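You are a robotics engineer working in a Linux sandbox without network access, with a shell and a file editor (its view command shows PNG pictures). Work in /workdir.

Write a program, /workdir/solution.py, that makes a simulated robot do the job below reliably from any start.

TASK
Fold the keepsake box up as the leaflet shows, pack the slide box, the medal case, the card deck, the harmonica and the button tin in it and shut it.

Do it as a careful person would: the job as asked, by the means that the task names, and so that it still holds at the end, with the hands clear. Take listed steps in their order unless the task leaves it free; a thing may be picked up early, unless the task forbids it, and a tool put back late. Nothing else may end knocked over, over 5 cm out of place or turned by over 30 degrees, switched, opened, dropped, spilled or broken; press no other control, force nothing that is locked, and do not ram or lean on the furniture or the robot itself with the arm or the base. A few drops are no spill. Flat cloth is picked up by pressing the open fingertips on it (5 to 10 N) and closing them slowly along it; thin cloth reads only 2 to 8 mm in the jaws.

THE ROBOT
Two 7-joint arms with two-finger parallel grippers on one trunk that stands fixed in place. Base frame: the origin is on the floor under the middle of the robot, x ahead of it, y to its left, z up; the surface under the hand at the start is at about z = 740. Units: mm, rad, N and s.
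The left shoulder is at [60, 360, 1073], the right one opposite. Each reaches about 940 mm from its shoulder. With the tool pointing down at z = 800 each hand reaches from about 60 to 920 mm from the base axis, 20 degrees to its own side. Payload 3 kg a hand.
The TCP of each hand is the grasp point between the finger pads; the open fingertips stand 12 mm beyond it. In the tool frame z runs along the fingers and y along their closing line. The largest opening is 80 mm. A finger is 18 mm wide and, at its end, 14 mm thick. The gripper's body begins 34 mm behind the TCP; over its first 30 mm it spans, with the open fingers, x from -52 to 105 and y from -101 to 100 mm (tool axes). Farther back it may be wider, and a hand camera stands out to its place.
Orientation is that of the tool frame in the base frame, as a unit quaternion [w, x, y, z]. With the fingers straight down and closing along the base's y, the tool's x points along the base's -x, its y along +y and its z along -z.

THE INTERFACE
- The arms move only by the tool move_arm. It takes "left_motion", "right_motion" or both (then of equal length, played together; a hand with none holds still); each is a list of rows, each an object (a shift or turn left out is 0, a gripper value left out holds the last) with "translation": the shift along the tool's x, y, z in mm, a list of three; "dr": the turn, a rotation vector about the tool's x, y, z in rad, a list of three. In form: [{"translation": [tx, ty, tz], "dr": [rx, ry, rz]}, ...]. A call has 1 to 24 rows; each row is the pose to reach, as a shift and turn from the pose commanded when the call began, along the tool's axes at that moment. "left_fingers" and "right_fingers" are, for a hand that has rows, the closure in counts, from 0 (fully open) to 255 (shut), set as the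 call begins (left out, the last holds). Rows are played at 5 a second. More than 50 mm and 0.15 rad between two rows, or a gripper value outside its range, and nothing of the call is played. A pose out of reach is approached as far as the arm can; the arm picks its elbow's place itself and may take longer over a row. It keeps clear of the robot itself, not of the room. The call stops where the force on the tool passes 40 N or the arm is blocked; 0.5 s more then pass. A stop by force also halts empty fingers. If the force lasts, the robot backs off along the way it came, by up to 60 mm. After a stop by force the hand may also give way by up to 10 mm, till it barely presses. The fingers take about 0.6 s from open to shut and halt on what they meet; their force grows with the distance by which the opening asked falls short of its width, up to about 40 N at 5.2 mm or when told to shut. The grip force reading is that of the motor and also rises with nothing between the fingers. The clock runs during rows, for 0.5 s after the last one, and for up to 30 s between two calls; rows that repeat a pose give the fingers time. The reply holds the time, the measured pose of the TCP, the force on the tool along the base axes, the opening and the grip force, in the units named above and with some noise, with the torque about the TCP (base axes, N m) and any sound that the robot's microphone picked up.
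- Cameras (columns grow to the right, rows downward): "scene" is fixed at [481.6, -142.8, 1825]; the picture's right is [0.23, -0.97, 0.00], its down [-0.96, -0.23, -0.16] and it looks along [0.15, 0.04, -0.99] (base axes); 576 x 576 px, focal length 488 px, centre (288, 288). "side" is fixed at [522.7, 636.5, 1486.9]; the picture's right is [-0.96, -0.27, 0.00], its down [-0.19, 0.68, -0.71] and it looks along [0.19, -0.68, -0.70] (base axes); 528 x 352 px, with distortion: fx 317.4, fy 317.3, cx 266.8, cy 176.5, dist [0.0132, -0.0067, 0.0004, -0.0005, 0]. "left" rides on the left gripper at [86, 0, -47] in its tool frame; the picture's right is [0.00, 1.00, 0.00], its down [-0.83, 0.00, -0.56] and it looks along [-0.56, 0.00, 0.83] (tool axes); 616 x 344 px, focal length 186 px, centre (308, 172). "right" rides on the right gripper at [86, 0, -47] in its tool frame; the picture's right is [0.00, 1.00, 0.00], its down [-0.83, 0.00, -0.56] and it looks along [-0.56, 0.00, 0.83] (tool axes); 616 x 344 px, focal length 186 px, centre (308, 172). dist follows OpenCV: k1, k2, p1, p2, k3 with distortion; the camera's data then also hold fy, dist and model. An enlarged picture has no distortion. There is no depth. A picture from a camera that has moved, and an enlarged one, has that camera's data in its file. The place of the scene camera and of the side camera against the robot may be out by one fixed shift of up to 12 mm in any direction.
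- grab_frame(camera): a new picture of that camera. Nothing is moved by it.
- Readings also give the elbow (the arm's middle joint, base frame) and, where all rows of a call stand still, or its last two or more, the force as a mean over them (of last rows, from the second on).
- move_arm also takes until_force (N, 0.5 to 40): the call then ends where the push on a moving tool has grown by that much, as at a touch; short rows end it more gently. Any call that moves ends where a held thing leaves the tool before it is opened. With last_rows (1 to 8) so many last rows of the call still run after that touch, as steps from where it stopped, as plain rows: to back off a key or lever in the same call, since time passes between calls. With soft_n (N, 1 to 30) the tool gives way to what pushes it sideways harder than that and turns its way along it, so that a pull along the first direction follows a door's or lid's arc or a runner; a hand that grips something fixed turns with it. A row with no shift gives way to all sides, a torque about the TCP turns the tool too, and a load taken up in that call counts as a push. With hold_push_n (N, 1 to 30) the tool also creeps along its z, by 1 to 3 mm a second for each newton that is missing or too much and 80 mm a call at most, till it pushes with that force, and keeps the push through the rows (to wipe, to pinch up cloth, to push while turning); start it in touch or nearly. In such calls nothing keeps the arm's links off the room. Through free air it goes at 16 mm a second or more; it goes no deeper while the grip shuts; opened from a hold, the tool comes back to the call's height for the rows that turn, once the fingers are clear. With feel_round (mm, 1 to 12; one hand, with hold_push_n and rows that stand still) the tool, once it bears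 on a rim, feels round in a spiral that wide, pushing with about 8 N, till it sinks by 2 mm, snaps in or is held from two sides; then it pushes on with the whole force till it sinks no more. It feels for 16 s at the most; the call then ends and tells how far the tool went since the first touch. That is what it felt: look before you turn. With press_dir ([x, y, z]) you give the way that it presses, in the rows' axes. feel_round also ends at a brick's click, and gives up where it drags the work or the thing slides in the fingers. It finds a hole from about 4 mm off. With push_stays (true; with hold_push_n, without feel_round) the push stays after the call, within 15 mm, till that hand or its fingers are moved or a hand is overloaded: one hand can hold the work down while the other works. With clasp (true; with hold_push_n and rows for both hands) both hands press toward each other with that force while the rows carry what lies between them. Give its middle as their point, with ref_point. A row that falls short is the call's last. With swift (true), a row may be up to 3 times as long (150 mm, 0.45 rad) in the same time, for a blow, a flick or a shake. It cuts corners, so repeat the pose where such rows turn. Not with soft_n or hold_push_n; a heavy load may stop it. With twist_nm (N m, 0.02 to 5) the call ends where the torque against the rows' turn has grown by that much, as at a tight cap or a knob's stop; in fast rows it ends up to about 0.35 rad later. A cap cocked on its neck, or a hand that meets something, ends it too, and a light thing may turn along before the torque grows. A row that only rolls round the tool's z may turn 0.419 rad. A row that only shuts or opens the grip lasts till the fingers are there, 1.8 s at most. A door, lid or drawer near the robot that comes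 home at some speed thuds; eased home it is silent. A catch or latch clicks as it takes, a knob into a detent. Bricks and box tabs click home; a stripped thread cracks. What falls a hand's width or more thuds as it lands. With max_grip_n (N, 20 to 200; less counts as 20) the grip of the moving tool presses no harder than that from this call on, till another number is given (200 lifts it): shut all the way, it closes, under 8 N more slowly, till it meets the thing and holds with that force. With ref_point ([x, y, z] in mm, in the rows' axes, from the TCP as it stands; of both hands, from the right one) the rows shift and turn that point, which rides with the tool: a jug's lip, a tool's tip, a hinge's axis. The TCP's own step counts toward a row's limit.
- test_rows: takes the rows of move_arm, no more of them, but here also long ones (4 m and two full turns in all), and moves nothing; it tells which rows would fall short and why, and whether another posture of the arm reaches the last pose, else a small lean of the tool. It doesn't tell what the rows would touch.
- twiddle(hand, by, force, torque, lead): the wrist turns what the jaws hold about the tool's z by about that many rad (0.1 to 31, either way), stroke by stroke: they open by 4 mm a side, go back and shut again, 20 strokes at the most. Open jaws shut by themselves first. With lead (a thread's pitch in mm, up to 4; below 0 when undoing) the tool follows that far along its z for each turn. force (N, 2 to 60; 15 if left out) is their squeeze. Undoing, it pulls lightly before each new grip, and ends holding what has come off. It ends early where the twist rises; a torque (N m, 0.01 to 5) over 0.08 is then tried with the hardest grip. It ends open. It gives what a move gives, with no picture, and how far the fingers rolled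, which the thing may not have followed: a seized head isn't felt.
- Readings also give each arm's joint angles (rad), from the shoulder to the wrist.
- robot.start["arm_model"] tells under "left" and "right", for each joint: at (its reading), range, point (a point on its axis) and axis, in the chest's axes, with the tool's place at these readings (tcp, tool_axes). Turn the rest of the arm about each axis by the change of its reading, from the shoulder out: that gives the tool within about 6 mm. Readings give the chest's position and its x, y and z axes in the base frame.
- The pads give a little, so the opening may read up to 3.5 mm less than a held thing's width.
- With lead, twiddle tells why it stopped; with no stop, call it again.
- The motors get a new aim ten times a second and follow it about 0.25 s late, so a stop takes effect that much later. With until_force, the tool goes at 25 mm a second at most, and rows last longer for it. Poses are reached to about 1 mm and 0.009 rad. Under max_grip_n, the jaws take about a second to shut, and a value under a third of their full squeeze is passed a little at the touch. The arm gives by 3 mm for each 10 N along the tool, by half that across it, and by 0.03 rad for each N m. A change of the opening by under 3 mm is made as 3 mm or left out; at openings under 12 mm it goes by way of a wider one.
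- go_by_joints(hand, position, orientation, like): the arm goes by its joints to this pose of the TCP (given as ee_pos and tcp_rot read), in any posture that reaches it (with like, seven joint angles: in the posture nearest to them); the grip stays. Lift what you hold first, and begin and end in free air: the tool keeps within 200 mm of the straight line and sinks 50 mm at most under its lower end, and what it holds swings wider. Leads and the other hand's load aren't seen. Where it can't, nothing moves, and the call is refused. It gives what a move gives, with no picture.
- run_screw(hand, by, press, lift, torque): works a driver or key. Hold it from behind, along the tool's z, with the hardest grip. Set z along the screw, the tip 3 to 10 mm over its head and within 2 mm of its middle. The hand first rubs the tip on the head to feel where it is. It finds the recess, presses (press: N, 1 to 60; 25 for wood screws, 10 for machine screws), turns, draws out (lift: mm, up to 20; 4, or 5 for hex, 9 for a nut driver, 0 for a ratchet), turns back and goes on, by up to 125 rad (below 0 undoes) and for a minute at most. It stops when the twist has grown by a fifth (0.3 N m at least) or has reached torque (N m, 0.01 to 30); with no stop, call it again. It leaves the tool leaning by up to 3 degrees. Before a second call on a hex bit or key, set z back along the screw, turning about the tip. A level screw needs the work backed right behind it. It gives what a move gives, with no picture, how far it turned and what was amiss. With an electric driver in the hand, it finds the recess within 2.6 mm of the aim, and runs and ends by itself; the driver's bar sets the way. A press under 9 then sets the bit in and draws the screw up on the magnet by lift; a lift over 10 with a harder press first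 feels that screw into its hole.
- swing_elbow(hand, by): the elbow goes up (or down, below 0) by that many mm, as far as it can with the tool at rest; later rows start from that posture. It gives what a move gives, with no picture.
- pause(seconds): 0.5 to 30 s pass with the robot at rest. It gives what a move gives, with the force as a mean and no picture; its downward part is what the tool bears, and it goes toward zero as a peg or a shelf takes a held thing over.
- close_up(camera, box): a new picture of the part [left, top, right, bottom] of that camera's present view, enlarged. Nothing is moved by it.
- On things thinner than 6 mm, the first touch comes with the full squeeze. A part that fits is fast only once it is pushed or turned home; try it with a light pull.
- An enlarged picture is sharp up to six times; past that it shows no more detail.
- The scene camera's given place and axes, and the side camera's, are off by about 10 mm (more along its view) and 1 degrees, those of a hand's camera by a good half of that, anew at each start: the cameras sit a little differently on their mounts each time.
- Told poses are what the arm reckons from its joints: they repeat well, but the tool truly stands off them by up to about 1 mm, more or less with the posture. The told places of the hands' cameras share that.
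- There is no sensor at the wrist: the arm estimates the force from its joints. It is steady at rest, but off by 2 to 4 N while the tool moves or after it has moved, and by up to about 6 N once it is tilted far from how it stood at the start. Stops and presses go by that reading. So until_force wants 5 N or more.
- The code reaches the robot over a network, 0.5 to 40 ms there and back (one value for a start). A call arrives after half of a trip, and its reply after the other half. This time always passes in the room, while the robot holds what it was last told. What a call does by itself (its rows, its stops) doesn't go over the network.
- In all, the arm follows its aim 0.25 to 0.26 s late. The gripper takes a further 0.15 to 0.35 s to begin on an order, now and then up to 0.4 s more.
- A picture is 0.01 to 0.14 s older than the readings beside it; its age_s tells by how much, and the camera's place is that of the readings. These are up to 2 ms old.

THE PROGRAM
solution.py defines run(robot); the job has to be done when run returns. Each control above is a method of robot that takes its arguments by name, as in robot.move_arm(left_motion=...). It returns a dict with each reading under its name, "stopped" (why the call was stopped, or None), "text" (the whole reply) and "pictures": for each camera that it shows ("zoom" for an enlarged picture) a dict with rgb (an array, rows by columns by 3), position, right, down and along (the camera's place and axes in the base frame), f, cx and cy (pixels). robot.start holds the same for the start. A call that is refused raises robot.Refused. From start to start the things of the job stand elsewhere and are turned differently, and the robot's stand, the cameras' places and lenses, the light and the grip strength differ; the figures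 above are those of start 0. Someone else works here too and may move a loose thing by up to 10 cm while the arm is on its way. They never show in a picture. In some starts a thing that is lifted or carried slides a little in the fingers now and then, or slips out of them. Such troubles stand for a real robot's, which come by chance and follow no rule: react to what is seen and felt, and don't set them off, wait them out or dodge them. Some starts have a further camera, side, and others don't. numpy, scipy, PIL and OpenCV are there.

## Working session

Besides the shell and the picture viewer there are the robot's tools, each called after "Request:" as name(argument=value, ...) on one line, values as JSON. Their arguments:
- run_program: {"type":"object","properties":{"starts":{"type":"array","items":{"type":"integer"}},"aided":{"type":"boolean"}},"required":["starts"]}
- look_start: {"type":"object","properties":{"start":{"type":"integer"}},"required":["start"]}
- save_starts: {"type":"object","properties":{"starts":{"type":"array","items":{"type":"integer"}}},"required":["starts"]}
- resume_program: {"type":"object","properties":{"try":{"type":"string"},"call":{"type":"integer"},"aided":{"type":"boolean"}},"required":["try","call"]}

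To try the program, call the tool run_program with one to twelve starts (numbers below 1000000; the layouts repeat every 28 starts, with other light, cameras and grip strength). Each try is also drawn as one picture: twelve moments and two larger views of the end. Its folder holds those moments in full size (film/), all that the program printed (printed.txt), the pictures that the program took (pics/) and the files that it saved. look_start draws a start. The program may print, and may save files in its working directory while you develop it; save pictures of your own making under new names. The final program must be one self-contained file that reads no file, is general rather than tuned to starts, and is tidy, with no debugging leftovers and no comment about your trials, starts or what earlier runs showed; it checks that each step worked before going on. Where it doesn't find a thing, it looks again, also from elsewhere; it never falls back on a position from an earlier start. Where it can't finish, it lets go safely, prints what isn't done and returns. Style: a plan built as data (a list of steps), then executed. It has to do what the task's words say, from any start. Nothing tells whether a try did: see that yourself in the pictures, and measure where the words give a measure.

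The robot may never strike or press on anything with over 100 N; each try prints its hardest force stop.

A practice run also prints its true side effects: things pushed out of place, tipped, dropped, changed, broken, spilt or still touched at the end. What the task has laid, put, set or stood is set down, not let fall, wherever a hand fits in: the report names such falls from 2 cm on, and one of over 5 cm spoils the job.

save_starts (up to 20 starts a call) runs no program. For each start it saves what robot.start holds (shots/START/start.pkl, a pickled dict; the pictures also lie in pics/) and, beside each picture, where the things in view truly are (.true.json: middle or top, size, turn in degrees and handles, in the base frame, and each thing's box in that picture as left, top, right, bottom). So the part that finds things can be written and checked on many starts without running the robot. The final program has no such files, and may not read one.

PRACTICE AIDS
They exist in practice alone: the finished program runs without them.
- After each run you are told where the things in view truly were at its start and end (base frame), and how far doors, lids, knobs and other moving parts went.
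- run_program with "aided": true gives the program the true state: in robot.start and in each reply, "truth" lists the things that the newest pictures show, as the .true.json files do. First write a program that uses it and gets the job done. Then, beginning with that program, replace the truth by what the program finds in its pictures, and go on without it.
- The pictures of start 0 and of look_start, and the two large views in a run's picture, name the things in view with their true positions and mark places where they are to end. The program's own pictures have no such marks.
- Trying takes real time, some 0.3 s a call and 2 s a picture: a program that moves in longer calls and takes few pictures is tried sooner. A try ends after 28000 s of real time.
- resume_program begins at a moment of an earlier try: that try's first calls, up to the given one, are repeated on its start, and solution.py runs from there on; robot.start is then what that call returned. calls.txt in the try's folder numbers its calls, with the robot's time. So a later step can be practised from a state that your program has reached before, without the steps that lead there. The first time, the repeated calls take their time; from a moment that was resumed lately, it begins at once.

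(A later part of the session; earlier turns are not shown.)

```bash
cd /workdir; cat src/c_vision.py
```

```text
# ---------------------------------------------------------------------------------- the eyes

NEAR = 20.0                          # what lies nearer to a camera's plane than this is not drawn
CARD_WARMTH, CARD_GREEN = 0.54, 0.07    # the colour of card


class Camera:
    """A hand's camera: how it sits off its told place, and its colour cast."""

    def __init__(self):
        self.mount = np.zeros(6)
        self.cast = np.zeros(2)


class View:
    """A picture of a hand's camera, with its colours as warmth (red over blue) and green."""

    def __init__(self, picture, camera, flip, tool, gap, load=()):
        self.camera = camera
        self.origin = flip @ picture['position']
        self.axes = np.array([picture['right'], picture['down'], picture['along']]) @ flip
        self.f = picture['f']
        self.centre = np.array([picture['cx'], picture['cy']]) - 0.5
        smooth = cv2.GaussianBlur(np.asarray(picture['rgb'], np.float32), (0, 0), 0.7)
        red, green, blue = np.moveaxis(np.log(smooth + 4), 2, 0)
        self.hues = red - blue, green - (red + blue) / 2
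        self.glare = smooth[..., 0] > 215
        self.shape = red.shape
        self.free = ~self.hidden(tool, gap, load)
        self.classify()

    def classify(self):
        self.warmth, self.green = (hue - np.float32(cast) for hue, cast in zip(self.hues, self.camera.cast))
        self.card = (self.warmth > 0.3) & (self.green > -0.02) & (self.green < 0.22) & self.free
        self.table = (self.warmth < -0.04) & (self.green > -0.015) & (self.green < 0.14) & self.free & ~self.glare
        evidence = np.where(self.card, 1, np.where(self.table, -1, -0.4 * self.free)).astype(np.float32)
        self.evidence = cv2.resize(evidence, None, fx=0.5, fy=0.5, interpolation=cv2.INTER_AREA)

    def balance(self, state):
        """Take the camera's colour cast from the card of the blank."""
        on_blank = (self.draw(faces(state)) > 0) & self.card
        if on_blank.sum() > 500:
            self.camera.cast = np.array([np.median(hue[on_blank]) for hue in self.hues]) - [CARD_WARMTH, CARD_GREEN]
            self.classify()

    def hidden(self, tool, gap, load):
        """The part of the picture that the hand's own fingers, and its load, may hide."""
        profile = (-4, 16), (18, 16), (-4, -40), (34, -40)
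        parts = [[(x, side * (gap / 2 + y), z) for x in (-14, 14) for y, z in profile] for side in (-1, 1)]
        mask = np.zeros(self.shape, np.uint8)
        for corners in parts + [load]:
            self.fill(mask, self.project(tool[0] + np.reshape(corners, (-1, 3)) @ tool[1].T)[0])
        return mask > 0

    def lens(self, mount=None):
        mount = self.camera.mount if mount is None else mount
        axes = Rotation.from_rotvec(mount[3:], degrees=True).as_matrix() @ self.axes
        return self.origin + mount[:3] @ self.axes, axes

    def project(self, points, mount=None):
        """The pixels of points, and whether each lies before the camera."""
        origin, axes = self.lens(mount)
        local = (points - origin) @ axes.T
        return self.centre + self.f * local[..., :2] / np.maximum(local[..., 2:], NEAR), local[..., 2] > NEAR

    def ground(self, pixels, height=0.0):
        """The points at that height over the table which show at pixels."""
        origin, axes = self.lens()
        rays = np.insert((pixels - self.centre) / self.f, 2, 1.0, axis=-1) @ axes
        return origin + rays * (TABLE + height - origin[2]) / np.minimum(rays[..., 2:], -0.05)

    @staticmethod
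    def fill(mask, pixels):
        if len(pixels) > 2:
            cv2.fillConvexPoly(mask, cv2.convexHull(np.int32(np.clip(pixels, -1900, 1900) * 16)), 1, shift=4)

    @staticmethod
    def sample(image, pixels):
        pixels = np.float32(pixels).reshape(len(pixels), -1, 2)
        return cv2.remap(np.float32(image), pixels[..., 0], pixels[..., 1], cv2.INTER_LINEAR)

    def draw(self, points, scale=1.0):
        """The blank's silhouette, from the rim points of its two faces."""
        pixels, seen = self.project(points)
        pixels = (pixels + 0.5) * scale - 0.5
        mask = np.zeros(np.int32(np.multiply(self.shape, scale)), np.uint8)
        for part in RIM_PARTS:
            self.fill(mask, pixels[:, part][seen[:, part]])
        return mask

    def overlap(self, points):
        """How well the silhouette covers what looks like card, and nothing else."""
        return float((self.evidence * self.draw(points, 0.5)).sum())

    def outline(self, state, search):
        """Rim points on the silhouette, each with the edge that the picture shows near it."""
        points = faces(state)
        mask = self.draw(points)
        pixels, seen = self.project(points)
        middle = pixels.mean(axis=0)
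        frames = unfold(state)
        way = self.project(place(frames, RIM_POINT + RIM_WAY, RIM_PANEL))[0] - self.project(points.mean(axis=0))[0]
        normal = way[:, ::-1] * [1, -1] / (np.linalg.norm(way, axis=1, keepdims=True) + 1e-9)
        spread = abs(((pixels[1] - middle) * normal).sum(axis=1, keepdims=True))
        covered = [self.sample(mask, middle + s * (spread + 2.5) * normal)[:, 0] > 0.05 for s in (1, -1)]
        normal[covered[0]] *= -1
        upper = ((pixels[1] - pixels[0]) * normal).sum(axis=1) > 0
        edge = np.where(upper[:, None], pixels[1], pixels[0])
        inside = ((edge > search + 3) & (edge < np.array(self.shape[::-1]) - search - 4)).all(axis=1)
        keep = np.flatnonzero(seen.all(axis=0) & inside & (covered[0] != covered[1]) & ~RIM_CORNER)
        offsets = np.arange(-search - 2, search + 2.1, 0.5)
        line = edge[keep, None] + offsets[:, None] * normal[keep, None]
        if len(keep):
            free = self.sample(self.free, line).min(axis=1) > 0.5
            keep, line = keep[free], line[free]
        if not len(keep):
            return None
        warmth, card = self.sample(self.warmth, line), self.sample(self.card, line)
        level = warmth - (CARD_WARMTH + np.clip(warmth[:, 4:].min(axis=1, keepdims=True), -0.35, 0.15)) / 2
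        crossing = (level[:, 3:-4] > 0) & (level[:, 4:-3] <= 0) & (card[:, :-7] > 0.5) & (card[:, 7:] < 0.5)
        best = np.where(crossing, abs(offsets[3:-4] + 0.25), 99).argmin(axis=1) + 3
        row = np.arange(len(keep))
        a, b = level[row, best], level[row, best + 1]
        offset = offsets[best] + 0.5 * a / np.maximum(a - b, 1e-6)
        found = crossing.any(axis=1)
        local = RIM_POINT[keep] + np.where(upper[keep], HALF_CARD, -HALF_CARD)[:, None] * UP
        return Edges(self, local, RIM_PANEL[keep], normal[keep],
                     (edge[keep] * normal[keep]).sum(axis=1) + np.where(found, offset, 0), found)


class Edges(namedtuple('Edges', 'view points panels normals levels found')):
    def misfit(self, frames, mount=None):
        """By how many pixels the edges seen lie outside the model's."""
        pixels, _ = self.view.project(place(frames, self.points, self.panels), mount)
        return self.levels - (pixels * self.normals).sum(axis=1)


def ascend(score, start, steps, halvings):
    """A nearby maximum of score, by trying each of the steps both ways, then smaller ones."""
    best, top = np.array(start, float), score(start)
    for scale in 0.5 ** np.arange(halvings + 1):
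        for _ in range(12):
            before = top
            for step in steps:
                for sign in (scale, -scale):
                    value = score(best + sign * step)
                    if value > top:
                        best, top = best + sign * step, value
                        break
            if top == before:
                break
    return best, top


def coarse_pose(views, state, step, halvings):
    """Shift and turn the blank till its silhouette covers the card."""
    local = (faces(state) - [state[0], state[1], 0]) @ rz(state[2])

    def score(pose):
        points = local @ rz(pose[2]).T + [pose[0], pose[1], 0]
        return sum(view.overlap(points) for view in views)

    along = unit(state[2])
    steps = [np.array([step, 0, 0]), np.array([0, step, 0]), np.array([0, 0, step / 4]),
             np.array([*(along * step), step / 4])]
    pose, top = ascend(score, state[:3], steps, halvings)
    return np.concatenate([pose, state[3:]]), top


def coarse_angles(views, state, hinge, low, high):
    """The state with the hinge at each angle where the silhouette covers the card well, the best first."""
    trials = np.tile(state, (int((high - low) / 4) + 1, 1))
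    trials[:, INDEX[hinge]] = low + 4 * np.arange(len(trials))
    scores = np.array([sum(view.overlap(points) for view in views) for points in map(faces, trials)])
    scores -= 0.05 * abs(trials - state).sum(axis=1)
    padded = np.pad(scores, 1, constant_values=-np.inf)
    peaks = np.flatnonzero((scores >= padded[:-2]) & (scores > padded[2:]))
    return trials[peaks[np.argsort(-scores[peaks])]]


def fine_fit(views, state, doubt, camera=None):
    """Fit the state, which is known to within doubt, to the edges; given a camera, its mount too.

    Returns the state and the share of the silhouette that fits.
    """
    size = len(state)
    values = np.concatenate([state, camera.mount if camera else np.zeros(6)])
    prior = np.concatenate([state, np.zeros(6)])
    doubt = np.concatenate([doubt, [6, 6, 6, 1, 1, 1] if camera else np.zeros(6)])
    free = np.flatnonzero(doubt)
    share = 0.0

    def misfit(edges, values):
        frames = unfold(values[:size])
        return np.concatenate([e.misfit(frames, values[size:] if camera else None) for e in edges])

    for search in (7, 5, 3, 3):
        edges = [e for e in (view.outline(values[:size], search) for view in views) if e]
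        if not edges:
            return values[:size], 0.0
        found = np.concatenate([e.found for e in edges])
        error = misfit(edges, values)
        slopes = np.stack([error - misfit(edges, values + 0.1 * np.eye(len(values))[i]) for i in free], axis=1) / 0.1
        change = np.zeros(len(free))
        for scale in (search / 2, search / 4, search / 4):
            weights = found / (1 + ((error - slopes @ change) / scale) ** 2) ** 2
            change = np.linalg.solve((slopes.T * weights) @ slopes + np.diag(doubt[free] ** -2.0),
                                     (slopes.T * weights) @ error + (prior - values)[free] / doubt[free] ** 2)
        values[free] += change
        if camera:
            camera.mount = values[size:].copy()
        share = float((found & (abs(error - slopes @ change) < 1.2)).sum() / max(len(found), 30))
    return values[:size], share


def pose_doubt(shift=30.0, spin=10.0):
    return np.concatenate([[shift, shift, spin], np.zeros(len(HINGES))])


def search_blank(views, state):
    """Look for the blank all over the views, however it is turned."""
    pixels = [np.argwhere(view.card[::4, ::4])[:, ::-1] * 4.0 for view in views]
    points = np.concatenate([view.ground(p) for view, p in zip(views, pixels)])
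    points = points[(abs(points[:, 0] - 650) < 300) & (abs(points[:, 1]) < 600)]
    if len(points) < 50:
        return state, 0.0
    trials = []
    for yaw in range(0, 360, 30):
        trial = state.copy()
        trial[:3] = *(np.median(points, axis=0) - rz(yaw) @ [0, 90, 0])[:2], yaw
        trials.append(coarse_pose(views, trial, 40.0, 1))
    best = sorted(trials, key=lambda trial: -trial[1])[:4]
    state = max((coarse_pose(views, trial[0], 10.0, 1) for trial in best), key=lambda trial: trial[1])[0]
    state[2] = wrap(state[2])
    return fine_fit(views, state, pose_doubt())
```

```bash
cd /workdir; cat src/d_things.py
```

```text
# ----------------------------------------------------------------------------- the keepsakes

class Thing(namedtuple('Thing', 'length width height spot')):
    """A keepsake's size, and its spot in the box: x, y and yaw."""

    @property
    def is_round(self):
        return self.length == self.width

    @property
    def radius(self):
        return self.width / 2 if self.is_round else float(np.hypot(self.length, self.width)) / 2

    @property
    def stances(self):
        """The shapes that it can have on a table: a narrow one may come to stand on its edge."""
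        return [self] + [self._replace(width=self.height, height=self.width)] * (self.width < 2 * self.height)

    def body(self, pose, floor=0.0, margin=0.0):
        """Its corners when it lies at pose (x, y, yaw), floor above the table."""
        half = np.array([self.length, self.width]) / 2 + margin
        if self.is_round:
            ring = [unit(angle) * half for angle in range(0, 360, 20)]
        else:
            ring = [half * signs for signs in ((1, 1), (-1, 1), (-1, -1), (1, -1))]
        corners = np.array([(x, y, z) for z in (0, self.height) for x, y in ring])
        return corners @ rz(pose[2]).T + [pose[0], pose[1], TABLE + floor]

    def footprint(self, pose):
        """Points all over the part of the table that it covers."""
        grid = np.array([(x, y) for x in np.linspace(-0.5, 0.5, 7) for y in np.linspace(-0.5, 0.5, 5)])
        if self.is_round:
            grid /= np.maximum(1, 2 * np.linalg.norm(grid, axis=1, keepdims=True))
        return grid * [self.length, self.width] @ rz(pose[2])[:2, :2].T + pose[:2]


THINGS = {
    'slide box': Thing(75, 54, 21, (38, -39, 90)),
    'medal case': Thing(70, 44, 20, (43, 42, 90)),
    'card deck': Thing(88, 56, 18, (-39, -35, 0)),
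    'harmonica': Thing(100, 27, 19, (-35, 69, 0)),
    'button tin': Thing(50, 50, 20, (-41, 24, 90)),
}
COLOURS = {
    'medal case': lambda warmth, green: (warmth < -0.1) & (green + 0.12 * warmth < -0.06),
    'slide box': lambda warmth, green: (warmth > 0.55) & (green > 0.23),
    'card deck': lambda warmth, green: (warmth > 0.45) & (green < -0.17),
    'button tin': lambda warmth, green: (warmth < 0.45) & (green > np.where(abs(warmth - 0.1) < 0.15, 0.14, 0.19)),
}


def colour_of(view, name, state, edge):
    """The pixels that have the keepsake's colour, and those that plainly show something else.

    The harmonica's colour is whatever no other thing has.
    """
    on_blank = cv2.dilate(view.draw(faces(state)), np.ones((9, 9))) > 0
    off_table = view.ground(np.stack(np.indices(view.shape)[::-1], axis=-1))[..., 0] < edge + 3
    wood = view.green < 0.2 * view.warmth - 0.1
    blue, weight = (cv2.blur(np.float32(view.table * part), (81, 81)) for part in (view.warmth, 1))
    table = view.table & (view.warmth < 0.45 * (blue - 0.03) / (weight + 0.1))      # steel is less blue than the table
    plain = table | np.where(on_blank, view.card & ~wood, off_table)
    colours = {other: test(view.warmth, view.green) & view.free for other, test in COLOURS.items()}
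    for other in colours.keys() - {name}:
        patches = cv2.morphologyEx(np.uint8(colours[other]), cv2.MORPH_OPEN, np.ones((4, 4)))
        plain |= cv2.dilate(cv2.morphologyEx(patches, cv2.MORPH_CLOSE, np.ones((11, 11))), np.ones((5, 5))) > 0
    return colours.get(name, ~plain & view.free), plain


def fit_thing(view, thing, colour, plain, start, floor):
    """The pose near start at which the keepsake's silhouette covers its colour, and how well."""
    around = view.project(THINGS['button tin'].body((*start, 0), floor, thing.radius + 10))[0]
    low, high = np.int32(np.clip([around.min(axis=0), around.max(axis=0)], 0, None))
    window = np.s_[low[1]:high[1], low[0]:high[0]]
    colour, plain, free = colour[window], plain[window], view.free[window]
    if not colour.size:
        return None, 0.0
    gain, loss = np.where(colour, 1, 0.3 * (free & ~plain)), plain & ~colour

    def mask(pose, margin=0.0, top_only=False):
        corners = view.project(thing.body(pose, floor, margin))[0] - low
        drawn = np.zeros(colour.shape, np.uint8)
        view.fill(drawn, corners[len(corners) // 2 * top_only:])
        return drawn > 0

    def score(pose):
        whole, top = mask(pose), mask(pose, top_only=True)
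        return float(gain[whole].sum() - 0.3 * loss[whole].sum() - 0.7 * loss[top].sum())

    steps, yaws = np.diag([6.0, 6.0, 12.0]), [0, 45, 90, 135]
    if thing.is_round:
        steps, yaws = steps[:2], yaws[:1]
    trials = [ascend(score, np.array([*start, yaw]), steps, 1) for yaw in yaws]
    pose, top = ascend(score, max(trials, key=lambda trial: trial[1])[0], steps / 2, 3)
    ring = mask(pose, 20) & ~mask(pose, 7) & free
    area = cv2.contourArea(cv2.convexHull(np.float32(view.project(thing.body(pose, floor))[0])))
    if area < 60 or not ring.any():
        return None, 0.0
    return pose, top / area - float(colour[ring].mean()) - float((~plain[ring]).mean()) / (2 if floor else 1)


def find_thing(view, name, state, edge, allowed, floor=0.0):
    """The keepsake's pose in the view, among the places that allowed accepts, and how well it fits."""
    thing = THINGS[name]
    colour, plain = colour_of(view, name, state, edge)
    blobs = cv2.morphologyEx(np.uint8(colour), cv2.MORPH_OPEN, np.ones((2, 2) if name in COLOURS else (4, 4)))
    blobs = cv2.morphologyEx(blobs, cv2.MORPH_CLOSE, np.ones((7, 7) if name in COLOURS else (3, 3)))
    colour = colour | (blobs > 0)
    starts = []
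    for contour in cv2.findContours(blobs, cv2.RETR_LIST, cv2.CHAIN_APPROX_NONE)[0]:
        ground = view.ground(cv2.convexHull(contour)[:, 0].astype(float), floor + thing.height / 2)[:, :2]
        size = cv2.contourArea(np.float32(ground)) / (thing.length * thing.width)
        middle = (ground.min(axis=0) + ground.max(axis=0)) / 2
        if 0.2 < size < 5 and allowed(middle):
            starts.append((abs(np.log(size / 1.5)), middle))
    starts.sort(key=lambda start: start[0])
    fits = [fit_thing(view, stance, colour, plain, middle, floor)
            for _, middle in starts[:5] for stance in thing.stances]
    return max(fits, key=lambda fit: fit[1], default=(None, 0.0))
```

```bash
cd /workdir; cat src/e_pinch.py
```

```text
# ------------------------------------------------------------ raising a panel with one hand

SET = 0.587     # a crease springs back to this share of the angle that it was held at


class Crease:
    """Where a panel's crease lies, and the poses of a hand that closes across it."""

    def __init__(self, blank, name, hand):
        panel = PANELS[name]
        self.length, self.angle = panel.length, blank[name]
        if name == 'wall top':
            self.length += PANELS['inner wall'].length
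            self.angle += blank['inner wall']
        self.origin = blank.point(*panel.hinge)
        self.out = blank.axes @ [*panel.out, 0]
        self.level = blank.axes @ rz(-90 * SIDE[hand] if panel.out[0] else 0) @ DOWN
        self.outer = np.sign(self.level[:, 1] @ self.out)

    def point(self, out, height):
        return self.origin + self.out * out + UP * height

    def tilted(self, tilt):
        """The hand's rotation with the outer finger raised by tilt."""
        return turn(np.cross(self.out, UP), tilt) @ self.level

    def pose(self, heel, gap, tilt):
        """The pose with the inner fingertip's far corner at heel."""
        return tip_pose(heel, self.tilted(tilt), y=-self.outer * (gap / 2 + FINGER))

    def above(self, out, height):
        return tip_pose(self.point(out, height), self.level)

    def pinch_for(self, angle, inside, most_tilt):
        """The gap and tilt at which the outer finger holds the panel at angle."""
        along, normal = unit(angle), unit(angle - 90)
        hinge = np.array([inside, -HALF_CARD]) + HALF_CARD * normal
        contact = hinge + (self.length - 6) * along
        width = np.sqrt(max(contact @ contact - 17.5 ** 2, 0))
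        tilt = heading(contact) - heading((width, 17.5))
        if tilt > most_tilt or angle > 90:
            tilt = most_tilt
            pad = 17.5 if angle < 90 + tilt else 0.0
            width = (hinge @ normal - pad * unit(tilt + 90) @ normal) / (unit(tilt) @ normal)
        return float(np.clip(width - FINGER, 0, 80)), tilt + 1


class Pinch:
    """A hand astride a crease: the inner fingertip holds the blank down, the outer one lifts the panel."""

    def __init__(self, arms, hand, crease, gain):
        self.arms, self.hand, self.crease, self.gain = arms, hand, crease, gain
        self.heel = self.zero = self.tilt = self.width = self.asked = None

    @property
    def gap(self):
        return self.arms.gap(self.hand)

    @property
    def force(self):
        return self.arms.force(self.hand) - self.zero

    @property
    def squeeze(self):
        """The force between the outer pad and the panel's edge."""
        load = np.array([self.force @ self.crease.out, self.force[2]]) @ unit(self.tilt)
        short = self.gap - self.asked
        servo = self.arms.read(self.hand, 'finger_force') if short > 0.5 else self.gain * short
        return servo + load / 2

    def trim(self, press, pull, limit=2.5):
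        return self.arms.trim(self.hand, self.zero + press * UP + pull * self.crease.out, limit)

    def put(self, tilt, width, ask=None, shift=0.0, rows=2, hold=0):
        """Tilt about the heel while the gap becomes width; ask is the gap to order."""
        poses = [self.crease.pose(self.heel + shift * part, self.width + (width - self.width) * part,
                                  self.tilt + (tilt - self.tilt) * part) for part in np.arange(1, rows + 1) / rows]
        self.tilt, self.width, self.heel = tilt, width, self.heel + shift
        self.asked = self.asked if ask is None else ask
        self.arms.play(self.hand, poses + poses[-1:] * hold, ask)

    def land(self, inside, gap, tilt):
        self.heel, self.tilt, self.width, self.asked = self.crease.point(-inside, 8), tilt, gap, gap
        low = self.crease.pose(self.heel, gap, tilt)
        self.arms.move(self.hand, [raised(low, 45), raised(low, 12), low], gap)
        self.zero = self.arms.force(self.hand)
        self.put(tilt, gap, shift=-5.5 * UP)
        for _ in range(5):
            if self.force[2] > 3.5:
                break
            self.put(tilt, gap, shift=-1.5 * UP)

    def close(self, squeeze, shift):
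        more = (squeeze - self.squeeze) / self.gain + self.gap - self.asked
        self.put(self.tilt, self.gap - 0.4, self.gap - max(3.1, more), shift, hold=1)

    def leave(self):
        self.arms.aim[self.hand] = self.arms.pose(self.hand)
        self.arms.shift(self.hand, 10 * UP)
        self.arms.rise(self.hand, 55, gap=80)

    def climb(self, press=27, pull=2):
        """Squeeze the edge of a low panel with the outer pad and tilt the hand, so that friction lifts it."""
        length, angle = self.crease.length, self.crease.angle
        edge = length * unit(angle)[0] + HALF_CARD * unit(angle)[1]
        inside = min(88.5 - edge, 50)
        span = inside + edge - FINGER
        self.land(inside, min(80, span + 5), -1.6)
        self.put(self.tilt, span, span - 2.5, hold=2)
        for _ in range(4):
            if self.force[2] > press - 4:
                break
            self.put(self.tilt, self.gap, shift=self.trim(press, pull, 4))
        self.close(10, self.trim(press, pull))
        self.put(2, self.gap, shift=self.trim(press, pull), rows=3)
        inside = self.gap + FINGER - edge
        on_pad = np.clip(length * unit(angle)[1] - 3, -1, 16)

        def span_at(tilt):
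            height = on_pad + HALF_CARD + inside * unit(tilt)[1]
            return inside * unit(tilt)[0] + np.sqrt(max(length ** 2 - height ** 2, 0))

        def lost(least):
            return self.squeeze < least and on_pad < 9

        for tilt in (5, 8, 11, 14, 17, 20, 22.5, 25, 27.5, 30):
            slack = span_at(self.tilt) - span_at(tilt)
            wanted = np.interp(tilt, [6, 14, 24], [16, 14, 11] if on_pad < 7 else [13, 12, 10])
            wanted += 0.85 * self.gain * slack
            for _ in range(3):
                if self.squeeze > wanted - 1:
                    break
                self.close(wanted, self.trim(press, pull))
                if not lost(3.5):
                    break
            if lost(2.5) or self.gap < 36:
                break
            self.put(tilt, self.gap - slack, shift=self.trim(press, pull), rows=3)
            if lost(2.5):
                break
        if not lost(2.5):
            self.arms.pause(4)
        for _ in range(3):
            wider = min(80, self.gap + 8)
            self.put(self.tilt, wider - 1.5, wider, self.trim(press - 8, 0), rows=3)

    def sweep(self, goal, press=16):
        """Hook the outer finger under a raised panel and close the hand till the panel is at goal."""
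        length, angle = self.crease.length, self.crease.angle - 4
        inside, most_tilt = length + 10, 22
        if length * unit(angle)[0] > 32 or goal < 126:
            inside, most_tilt, goal = min(50, 86 - length * unit(angle)[0]), 30, min(goal, 124)
        gap, tilt = self.crease.pinch_for(angle, inside, most_tilt)
        self.land(inside, min(80, gap + 10), max(tilt - 4, -1))
        self.put(self.tilt, self.width, shift=self.trim(press, 0, 4))
        for bent in np.linspace(angle + 6, goal, int((goal - angle) / 12) + 2):
            gap, tilt = self.crease.pinch_for(bent, inside, most_tilt)
            self.put(tilt, gap, gap + (press * unit(tilt)[1] / 2 - 4) / self.gain, self.trim(press, 1), rows=3)
        self.arms.pause(4)
        for share in (0.85, 0.7, 0.55):
            gap, _ = self.crease.pinch_for(goal * share, inside, most_tilt)
            self.put(self.tilt, gap + 3, gap + 5, self.trim(press - 5, 0), rows=3)
        return goal
```

```bash
cd /workdir; cat src/f_job.py
```

```text
# ----------------------------------------------------------------------------------- the job

GOOD_FIT = 0.6      # this share of the blank's silhouette has to fit the picture
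GRID = np.stack(np.meshgrid(np.arange(380.0, 1000, 5), np.arange(-760.0, 760, 5), indexing='ij'), axis=-1)


def near(place, radius):
    """A test of whether a spot lies within radius of place, in plan."""
    return lambda spot: np.linalg.norm(spot - place[:2]) < radius


class Bench:
    """Seeing what lies on the table, and moving it about."""

    def __init__(self, robot):
        self.arms = Arms(robot)
        self.cameras = {hand: Camera() for hand in HANDS}
        self.gain = {}                  # of each gripper, in N for each mm that it falls short
        self.blank = Blank()
        self.work = Blank()             # where the blank is to lie while it is folded
        self.bare = np.zeros(GRID.shape[:2], bool)
        self.edge = None                # the x of the table's front edge
        self.places = {}                # of the keepsakes: x, y and yaw
        self.packed = set()
        self.held = None                # the hand and the keepsake in it
        self.holder = None              # the hand that presses the blank down

    def view(self, hand, of_load=False):
        picture = self.arms.picture(hand)
        load = ()
        if self.held and self.held[0] == hand and not of_load:
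            load = (THINGS[self.held[1]].body((0, 0, 0), -TABLE - 9 - TIP, 8) - [0, 0, 4]) * [1, 1, -1]
        return View(picture, self.cameras[hand], self.arms.flip, self.arms.pose(hand), self.arms.gap(hand), load)

    def overviews(self, x=500.0, y=250.0, height=320.0):
        for hand in HANDS:
            self.arms.travel(hand, (np.array([x, y * SIDE[hand], TABLE + height]), DOWN), gap=0)
        return [self.view(hand) for hand in HANDS]

    # ---- the blank

    def find_blank(self):
        for spot in ((500, 250, 320), (580, 300, 290), (450, 220, 340)):
            state, share = search_blank(self.overviews(*spot), self.blank.state)
            if share > 0.2:
                break
        else:
            raise GiveUp('the blank is not to be seen')
        if abs(state[2]) > 90 and not self.places:
            self.arms.mirror()
            self.cameras = {hand: self.cameras[OTHER[hand]] for hand in HANDS}
            state[1:3] = -state[1], wrap(180 - state[2])
        self.blank.state = state

    def tune_camera(self, hand):
        """Work out how the hand's camera sits, from high and low looks at the flat blank, and how hard it grips."""
        camera = self.cameras[hand]
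        for _ in range(3):
            self.arms.take_turn(hand)
            views, squeezes = [], []
            for yaw, x, y, height in ((0, -20, -110, 230), (75, 0, -90, 150), (90, -90, -30, 85), (0, -50, 110, 110),
                                      (-75, 0, 100, 150), (-90, -90, -30, 85)):
                spot = self.blank.point(x, 70 + (100 + y) * SIDE[hand], height)
                self.arms.travel(hand, (self.within_reach(hand, spot), rz(yaw * SIDE[hand]) @ DOWN), gap=0, height=85)
                views.append(self.view(hand))
                squeezes.append(self.arms.read(hand, 'finger_force'))
            self.gain[hand] = float(np.clip(np.median(squeezes) / 8.2, 2, 5))
            state, _ = coarse_pose(views, self.blank.state, 16, 3)
            for view in views:
                view.balance(state)
            for _ in range(3):
                state, share = fine_fit(views, state, pose_doubt(), camera)
            if share > 0.8:
                self.blank.state = state
                return
            camera.mount = np.zeros(6)
            self.find_blank()
        raise GiveUp(f'the pictures of the {hand} camera do not agree')

    def measure(self, views, spans=None):
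        """Fit the blank to the views; spans gives the hinges that have moved, each with its possible range."""
        spans = spans or {}
        doubt = pose_doubt(2.5, 0.8) + np.where(self.blank.state != 0, 2.0, 0.0)
        doubt[[INDEX[hinge] for hinge in spans]] = 12.0
        fits = []
        for step in (0, 8, 40):
            state = self.blank.state
            if step:
                state, _ = coarse_pose(views, state, step, 2 if step < 10 else 4)
            trials = [state]
            for hinge, span in spans.items():
                trials = [bent for trial in trials
                          for bent in coarse_angles(views, trial, hinge, *span)[:3 if len(trials) == 1 else 1]]
            fits += [(*fine_fit(views, trial, doubt), 0.05 * rank) for rank, trial in enumerate(trials)]
            covers = [sum(view.overlap(faces(fit[0])) for view in views) for fit in fits]
            merits = [share - cost + cover / max(*covers, 1) for (_, share, cost), cover in zip(fits, covers)]
            state, share, _ = fits[np.argmax(merits)]
            if share > 0.88:
                break
        if share > GOOD_FIT:
            self.blank.state = state
        return share > GOOD_FIT

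    def look(self, hand, poses, spans=None, gap=None):
        """Measure the blank from the poses that poses() gives for it, and end at the last of them."""
        for attempt in range(5):
            before = self.blank.state.copy()
            views = []
            for point, rotation in poses():
                height = self.carrying_height() if self.held else 80
                self.arms.travel(hand, (self.within_reach(hand, point), rotation), gap, height)
                views.append(self.view(hand))
            if self.measure(views, spans):
                change = abs(self.blank.state - before)
                if max(change[:2]) < 15 and change[2] < 4:
                    return
            else:
                self.look_again(hand, spans, attempt)
        raise GiveUp('the blank is lost from sight')

    def look_again(self, hand, spans=None, attempt=0):
        """Look for the blank from higher up."""
        spot = self.blank.point(-80, 160 if hand == 'left' else 0, max(220, self.blank.height + 40) + 30 * attempt)
        self.arms.travel(hand, (self.within_reach(hand, spot), DOWN))
        views = [self.view(hand)]
        if not self.measure(views, spans):
            state, share = search_blank(views, self.blank.state)
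            if share > 0.3:
                self.blank.state = state

    def hover(self, x, y, height, yaw=0.0):
        """The pose with the fingertips at this point of the blank's frame, pointing down."""
        return tip_pose(self.blank.point(x, y, height), self.blank.axes @ rz(yaw) @ DOWN)

    def choose_work_place(self, margin, nearest, farthest, y):
        """Have the middle of the base margin in from the table's edge, as far as the hands' reach allows."""
        self.work.state[:2] = np.clip(self.edge + margin, nearest, farthest), y

    def make_room(self, *place):
        self.choose_work_place(*place)
        self.clear_way()

    def shift_blank(self, *place):
        self.choose_work_place(*place)
        self.settle(leeway=16)

    def off_place(self):
        """How far the blank is from its work place."""
        return max(np.linalg.norm(self.blank.point(0, y) - self.work.point(0, y)) for y in (-100, 250))

    def drag(self, hand, handle, thickness, leeway):
        """Draw the blank to its work place by a wall; handle() gives the hand's pose astride that wall."""
        arms, blank = self.arms, self.blank
        for _ in range(5):
            if self.off_place() < leeway:
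                return
            self.clear_way()
            arms.take_turn(hand)
            self.look(hand, lambda: [raised(handle(), 80)], gap=36)
            if self.off_place() < leeway or any(self.in_the_way(*item) for item in self.places.items()):
                continue
            p, r = handle()
            arms.move(hand, [(p - 40 * r[:, 2], r)])
            if not arms.touch(hand, (p, r), 9):
                arms.grip(hand, 0, rows=6, max_grip_n=20)
                if abs(arms.gap(hand) - thickness) < 3:
                    blank.state[:3] = self.work.state[:3]
                    arms.move(hand, [handle()], step=12, swing=2)
                arms.grip(hand, 36, max_grip_n=200)
            arms.shift(hand, -40 * arms.aim[hand][1][:, 2])
            self.look(hand, lambda: [raised(handle(), 80)])
        raise GiveUp('the blank cannot be drawn to where the hands reach it')

    def settle(self, leeway=12.0):
        """Bring the blank back to its work place by the near side wall."""
        hand = self.hand_for(self.blank.point(-100, 0))

        def handle():
            crease = Crease(self.blank, 'near side', hand)
            out, height = 38 * unit(crease.angle)
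            return crease.point(out, HALF_CARD + height), crease.tilted(crease.angle - 90)

        self.drag(hand, handle, 3.5, leeway)

    def hold_down(self, hand, y):
        """Keep the blank down with the shut fingers of one hand, which leans away from the other."""
        def pose(height):
            rotation = self.blank.axes @ rx(-15 * SIDE[hand]) @ rz(-90 * SIDE[hand]) @ DOWN
            return tip_pose(self.blank.point(0, y, height), rotation, x=HALF_FINGER)

        self.arms.take_turn(hand)
        self.look(hand, lambda: [pose(115)], gap=0)
        self.press_on(hand, pose(3), 25)

    def press_on(self, hand, pose, force):
        self.arms.move(hand, [raised(pose, 12), raised(pose, 3)])
        self.holder = hand
        self.arms.bear(hand, self.arms.force(hand) + force * UP)

    def release(self):
        if self.holder:
            hand, self.holder = self.holder, None
            self.arms.rise(hand, 110)

    # ---- the keepsakes

    def survey(self):
        """Find the table's edge, its bare parts and the keepsakes."""
        for spot in ((540, 300, 300), (650, 400, 260), (560, 220, 220)):
            views = self.overviews(*spot)
            for view in views:
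                pixels, seen = view.project(np.insert(GRID, 2, TABLE, axis=-1))
                self.bare |= seen & (view.sample(view.table, pixels) > 0.9)
            self.edge = float(GRID[np.argmax(self.bare.sum(axis=1) > 30), 0, 0])
            for name in THINGS:
                if name not in self.places:
                    self.sight(name, views, self.on_table)
            if len(self.places) == len(THINGS):
                return
        raise GiveUp('not found: ' + ', '.join(name for name in THINGS if name not in self.places))

    def on_table(self, point):
        return self.edge < point[0] < 1050 and abs(point[1]) < 720

    def floor_at(self, point):
        """How high over the table a keepsake lies there."""
        x, y, _ = self.blank.local(np.array([*point[:2], TABLE]))
        under = [THINGS[name].height for name in self.packed
                 if np.linalg.norm(THINGS[name].footprint(self.places[name]) - point[:2], axis=1).min() < 10]
        return 3.0 + max(under, default=0) if abs(x) < 100 and -105 < y < 360 else 0.0

    def sight(self, name, views, allowed, floor=0.0):
        """Note where the views show the keepsake; False if they do not."""
        best = 0.0
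        for view in views:
            pose, fit = find_thing(view, name, self.blank.state, self.edge, allowed, floor)
            if fit > 0.4 and fit - np.linalg.norm(pose[:2] - view.origin[:2]) / 2000 > best:
                best = fit - np.linalg.norm(pose[:2] - view.origin[:2]) / 2000
                self.places[name] = pose
        if best and THINGS[name].is_round:
            spot = self.places[name][:2]
            room = {yaw: min(self.finger_room(name, [*spot, yaw]), 10) - abs(yaw) / 100 for yaw in range(-90, 91, 30)}
            self.places[name] = np.append(spot, max(room, key=room.get))
        return best > 0

    def seek(self, name):
        """Look for a keepsake that is not where it was."""
        last = self.places[name]
        hand = self.hand_for(last)
        spots = [(last[0] - 60, np.clip(last[1], -420, 420), 200), (540, 300 * SIDE[hand], 300),
                 (*self.blank.point(-70, 0)[:2], 220), (640, 400 * SIDE[hand], 260), (540, -150 * SIDE[hand], 300)]
        self.arms.take_turn(hand)
        for x, y, height in spots:
            self.arms.travel(hand, (self.within_reach(hand, (max(x, 450), y, TABLE + height), 740), DOWN), gap=0)
            if self.sight(name, [self.view(hand)], self.on_table):
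                return
        raise GiveUp(f'the {name} is lost from sight')

    @staticmethod
    def hand_for(point):
        return 'left' if point[1] > 40 else 'right'

    @staticmethod
    def within_reach(hand, point, most=REACH - 10):
        way = np.array(point[:2]) - SHOULDER[hand][:2]
        return np.append(SHOULDER[hand][:2] + way * min(1.0, most / np.linalg.norm(way)), point[2])

    def room_round(self, points, name):
        """The least distance, in plan, from the points to any standing card or any other keepsake on the same level."""
        card = faces(self.blank.state)[1]
        others = [THINGS[other].footprint(place) for other, place in self.places.items()
                  if other != name and (other not in self.packed or self.floor_at(self.places[name]) < 10)]
        things = np.concatenate([card[card[:, 2] > TABLE + 12, :2], *others])
        return np.linalg.norm(points[:, None] - things, axis=2).min()

    def finger_room(self, name, place):
        """How much the open fingers have to spare beside the keepsake."""
        across = (THINGS[name].width / 2 + 14) * unit(place[2] + 90)
        return self.room_round(place[:2] + np.outer([-1, 1], across), name) - 11

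    def in_the_way(self, name, place):
        """Whether the blank, on its way to the work place, or the hands there would meet the keepsake."""
        if name in self.packed:
            return False
        points = THINGS[name].footprint(place)
        now, goal = self.blank.state[:3], self.work.state[:3]
        gaps = [distance_to_blank(points, now + (goal - now) * part) for part in np.linspace(0, 1, 9)]
        by_handle = np.linalg.norm(points - self.blank.point(-160, 0)[:2], axis=1).min() < 35
        return gaps[-1] < 30 or min(gaps) < min(12, gaps[0] - 3) or by_handle

    def spare_place(self, hand, name):
        """A place on the table for the keepsake that is near, out of the way and not by an end of the table."""
        table = np.zeros(self.bare.shape, np.uint8)
        outlines, _ = cv2.findContours(np.uint8(self.bare), cv2.RETR_EXTERNAL, cv2.CHAIN_APPROX_NONE)
        cv2.drawContours(table, outlines, -1, 1, -1)
        low, high = GRID[0, np.flatnonzero(table.sum(axis=0) > 20)[[0, -1]], 1]
        thing = THINGS[name]
        table = cv2.erode(table, np.ones((int(thing.length + 30) // 5 | 1, int(thing.width + 30) // 5 | 1)))
        options = []
        for spot in GRID[::3, ::3][table[::3, ::3] > 0]:
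            if not 380 < reach(hand, spot) < 745 or spot[1] * SIDE[hand] > 600:
                continue
            place = np.append(spot, 0.0)
            points = THINGS[name].footprint(place)
            gap = min(distance_to_blank(points, self.work.state), distance_to_blank(points, self.blank.state) + 15)
            room = self.room_round(points, name) if gap > 36 else 0
            if room > 25:
                by_end = 115 - min(spot[1] - low, high - spot[1])
                cramped = np.maximum(0, [by_end, 60 - gap, 45 - room]) @ [20, 5, 5]
                options.append((np.linalg.norm(spot - self.places[name][:2]) + cramped, place))
        for _, place in sorted(options, key=lambda option: option[0]):
            if not self.in_the_way(name, place):
                return place
        raise GiveUp(f'there is no room to put the {name} aside')

    def clear_way(self):
        """Put aside the keepsakes that lie where the blank is to be folded."""
        for name in THINGS:
            for _ in range(8):
                if not self.in_the_way(name, self.places[name]):
                    break
                hand = self.approach(name)
                place = self.spare_place(hand, name)
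                if self.take(hand, name):
                    self.put_down(hand, name, place)
            else:
                raise GiveUp(f'the {name} is still in the way')

    @staticmethod
    def grasp_pose(hand, place, floor):
        yaw = wrap(place[2], 180)
        if abs(yaw) > 80:
            yaw = wrap(yaw + 90 * SIDE[hand], 180) - 90 * SIDE[hand]
        return tip_pose([place[0], place[1], TABLE + floor + 9], rz(yaw) @ DOWN)

    def approach(self, name):
        """Bring a hand over the keepsake, ready to take it, and return that hand."""
        arms = self.arms
        for attempt in range(10):
            place = self.places[name]
            hand, floor = self.hand_for(place), self.floor_at(place)
            arms.take_turn(hand)
            far = reach(hand, place) > REACH
            if far:
                spot = self.within_reach(hand, (*place[:2], TABLE + 120), 750)
                pose = spot, rz(heading(place - SHOULDER[hand])) @ DOWN
            else:
                pose = raised(self.grasp_pose(hand, place, floor), 90)
            arms.travel(hand, pose, gap=min(80, THINGS[name].width + 18))
            if not self.sight(name, [self.view(hand)], near(place, 130), floor):
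                self.seek(name)
                continue
            change, place = self.places[name] - place, self.places[name]
            if far and reach(hand, place) > REACH:
                self.slide(hand, name, self.nearer_spot(hand, name))
            elif not far and np.linalg.norm(change[:2]) < 15 and abs(wrap(change[2], 180)) < 10:
                if self.finger_room(name, place) > 0 or attempt > 5:
                    return hand
                self.slide(hand, name, self.freer_spot(name))
                self.look_again(hand)
        raise GiveUp(f'the {name} cannot be reached')

    def nearer_spot(self, hand, name):
        """Where a keepsake can be slid to, so that the hand reaches it."""
        place = self.places[name]

        def option(swerve):
            ways = place[:2] - np.outer(np.arange(5, 260, 5), unit(heading(place - SHOULDER[hand]) + swerve))
            path = ways[:np.argmax([reach(hand, way) < REACH - 25 for way in ways]) + 1]
            room = min(self.room_round(path, name), distance_to_blank(path, self.blank.state) + 30)
            return min(room, THINGS[name].radius + 30) - abs(swerve) / 10, path[-1]

        return max(map(option, range(-45, 46, 15)), key=lambda option: option[0])[1]

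    def freer_spot(self, name):
        """Where a keepsake can be slid to, so that the fingers fit beside it."""
        def merit(shift):
            place = self.places[name] + [*shift, 0]
            room = min(self.finger_room(name, place), self.room_round(THINGS[name].footprint(place), name), 12)
            return room - np.linalg.norm(shift) / 20 - 50 * (place[0] < self.edge + 40)

        shifts = [length * unit(angle) for length in (14, 28) for angle in range(0, 360, 30)]
        return self.places[name][:2] + max(shifts, key=merit)

    def slide(self, hand, name, end):
        """Slide a keepsake to end, with the shut fingers on its top, a little ahead of its middle."""
        arms, place = self.arms, self.places[name]
        facing, top = rz(heading(place - SHOULDER[hand])), TABLE + self.floor_at(place) + THINGS[name].height
        ahead = max(0, THINGS[name].width / 2 - 16) * unit(heading(end - place[:2]))

        def pose(spot):
            lean = np.clip((reach(hand, spot) - 770) / 3.3, 8, 35)
            return tip_pose([*(spot + ahead), top], facing @ ry(-lean) @ DOWN, x=HALF_FINGER)

        start = pose(place[:2])
        arms.grip(hand, 0, rows=5)
        arms.move(hand, [(start[0] + 80 * UP + 30 * arms.inward(hand), start[1]), raised(start, 40), raised(start, 15),
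                         raised(start, 3)])
        arms.bear(hand, arms.force(hand) + 12 * UP, steps=5)
        sunk = arms.aim[hand][0] - start[0]
        arms.move(hand, [(p + sunk, r) for p, r in map(pose, np.linspace(place[:2], end, 6)[1:])], step=8, swing=2.5)
        arms.rise(hand, 60)
        self.places[name] = np.append(end, place[2])

    def holds(self, hand, name):
        return any(abs(self.arms.gap(hand) - stance.width + 1) < 5 for stance in THINGS[name].stances)

    def is_centred(self, hand, name):
        """Whether the hand's camera shows that the keepsake is held by its middle."""
        view = self.view(hand, of_load=True)
        position = self.arms.pose(hand)[0]
        floor = position[2] - TABLE - TIP - 9
        pose, fit = find_thing(view, name, self.blank.state, self.edge, near(position, 90), floor)
        return fit > 0.4 and near(position, 12)(pose[:2])

    def take(self, hand, name):
        """Grip the keepsake that the hand hovers over; False if that failed."""
        arms, place = self.arms, self.places[name]
        pose = self.grasp_pose(hand, place, self.floor_at(place))
        if abs(wrap(heading(pose[1][:, 0]) - heading(arms.aim[hand][1][:, 0]))) > 90:
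            pose = pose[0], rz(180) @ pose[1]
        arms.move(hand, [raised(pose, 50), raised(pose, 22)])
        if arms.touch(hand, pose, 9):
            arms.shift(hand, 3 * UP)
        arms.grip(hand, 0, rows=6, max_grip_n=20)
        if self.holds(hand, name):
            self.held = hand, name
            return True
        arms.grip(hand, min(80, arms.gap(hand) + 15), max_grip_n=200)
        arms.rise(hand, 70)
        self.look_again(hand)
        return False

    def carrying_height(self):
        """How high the TCP goes, so that what it holds clears the card and the other keepsakes."""
        return max(self.blank.height, 20) + 10 + 9 + TIP

    def lower(self, hand, pose):
        """Set the held keepsake down at pose and let go; False if it came to rest on something else."""
        arms = self.arms
        arms.touch(hand, raised(pose, -1), 7)
        if arms.pose(hand)[0][2] > pose[0][2] + 12:
            arms.shift(hand, 8 * UP)
            return False
        arms.grip(hand, arms.gap(hand) + 7.5, max_grip_n=200)
        self.held = None
        arms.move(hand, [raised(pose, 25), raised(pose, 100)], step=25)
        return True

    def put_down(self, hand, name, place):
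        """Carry the held keepsake to a place on the table."""
        floor = self.floor_at(place)
        pose = self.grasp_pose(hand, place, floor)
        height = self.carrying_height()
        self.arms.travel(hand, raised(pose, TABLE + height - pose[0][2]), height=height)
        if not self.holds(hand, name):
            self.held = None
            self.seek(name)
        elif self.lower(hand, pose):
            self.places[name] = place
            if not self.sight(name, [self.view(hand)], near(place, 100), floor):
                self.seek(name)
        else:
            raise Stopped(f'the {name} does not come down on the table')
```

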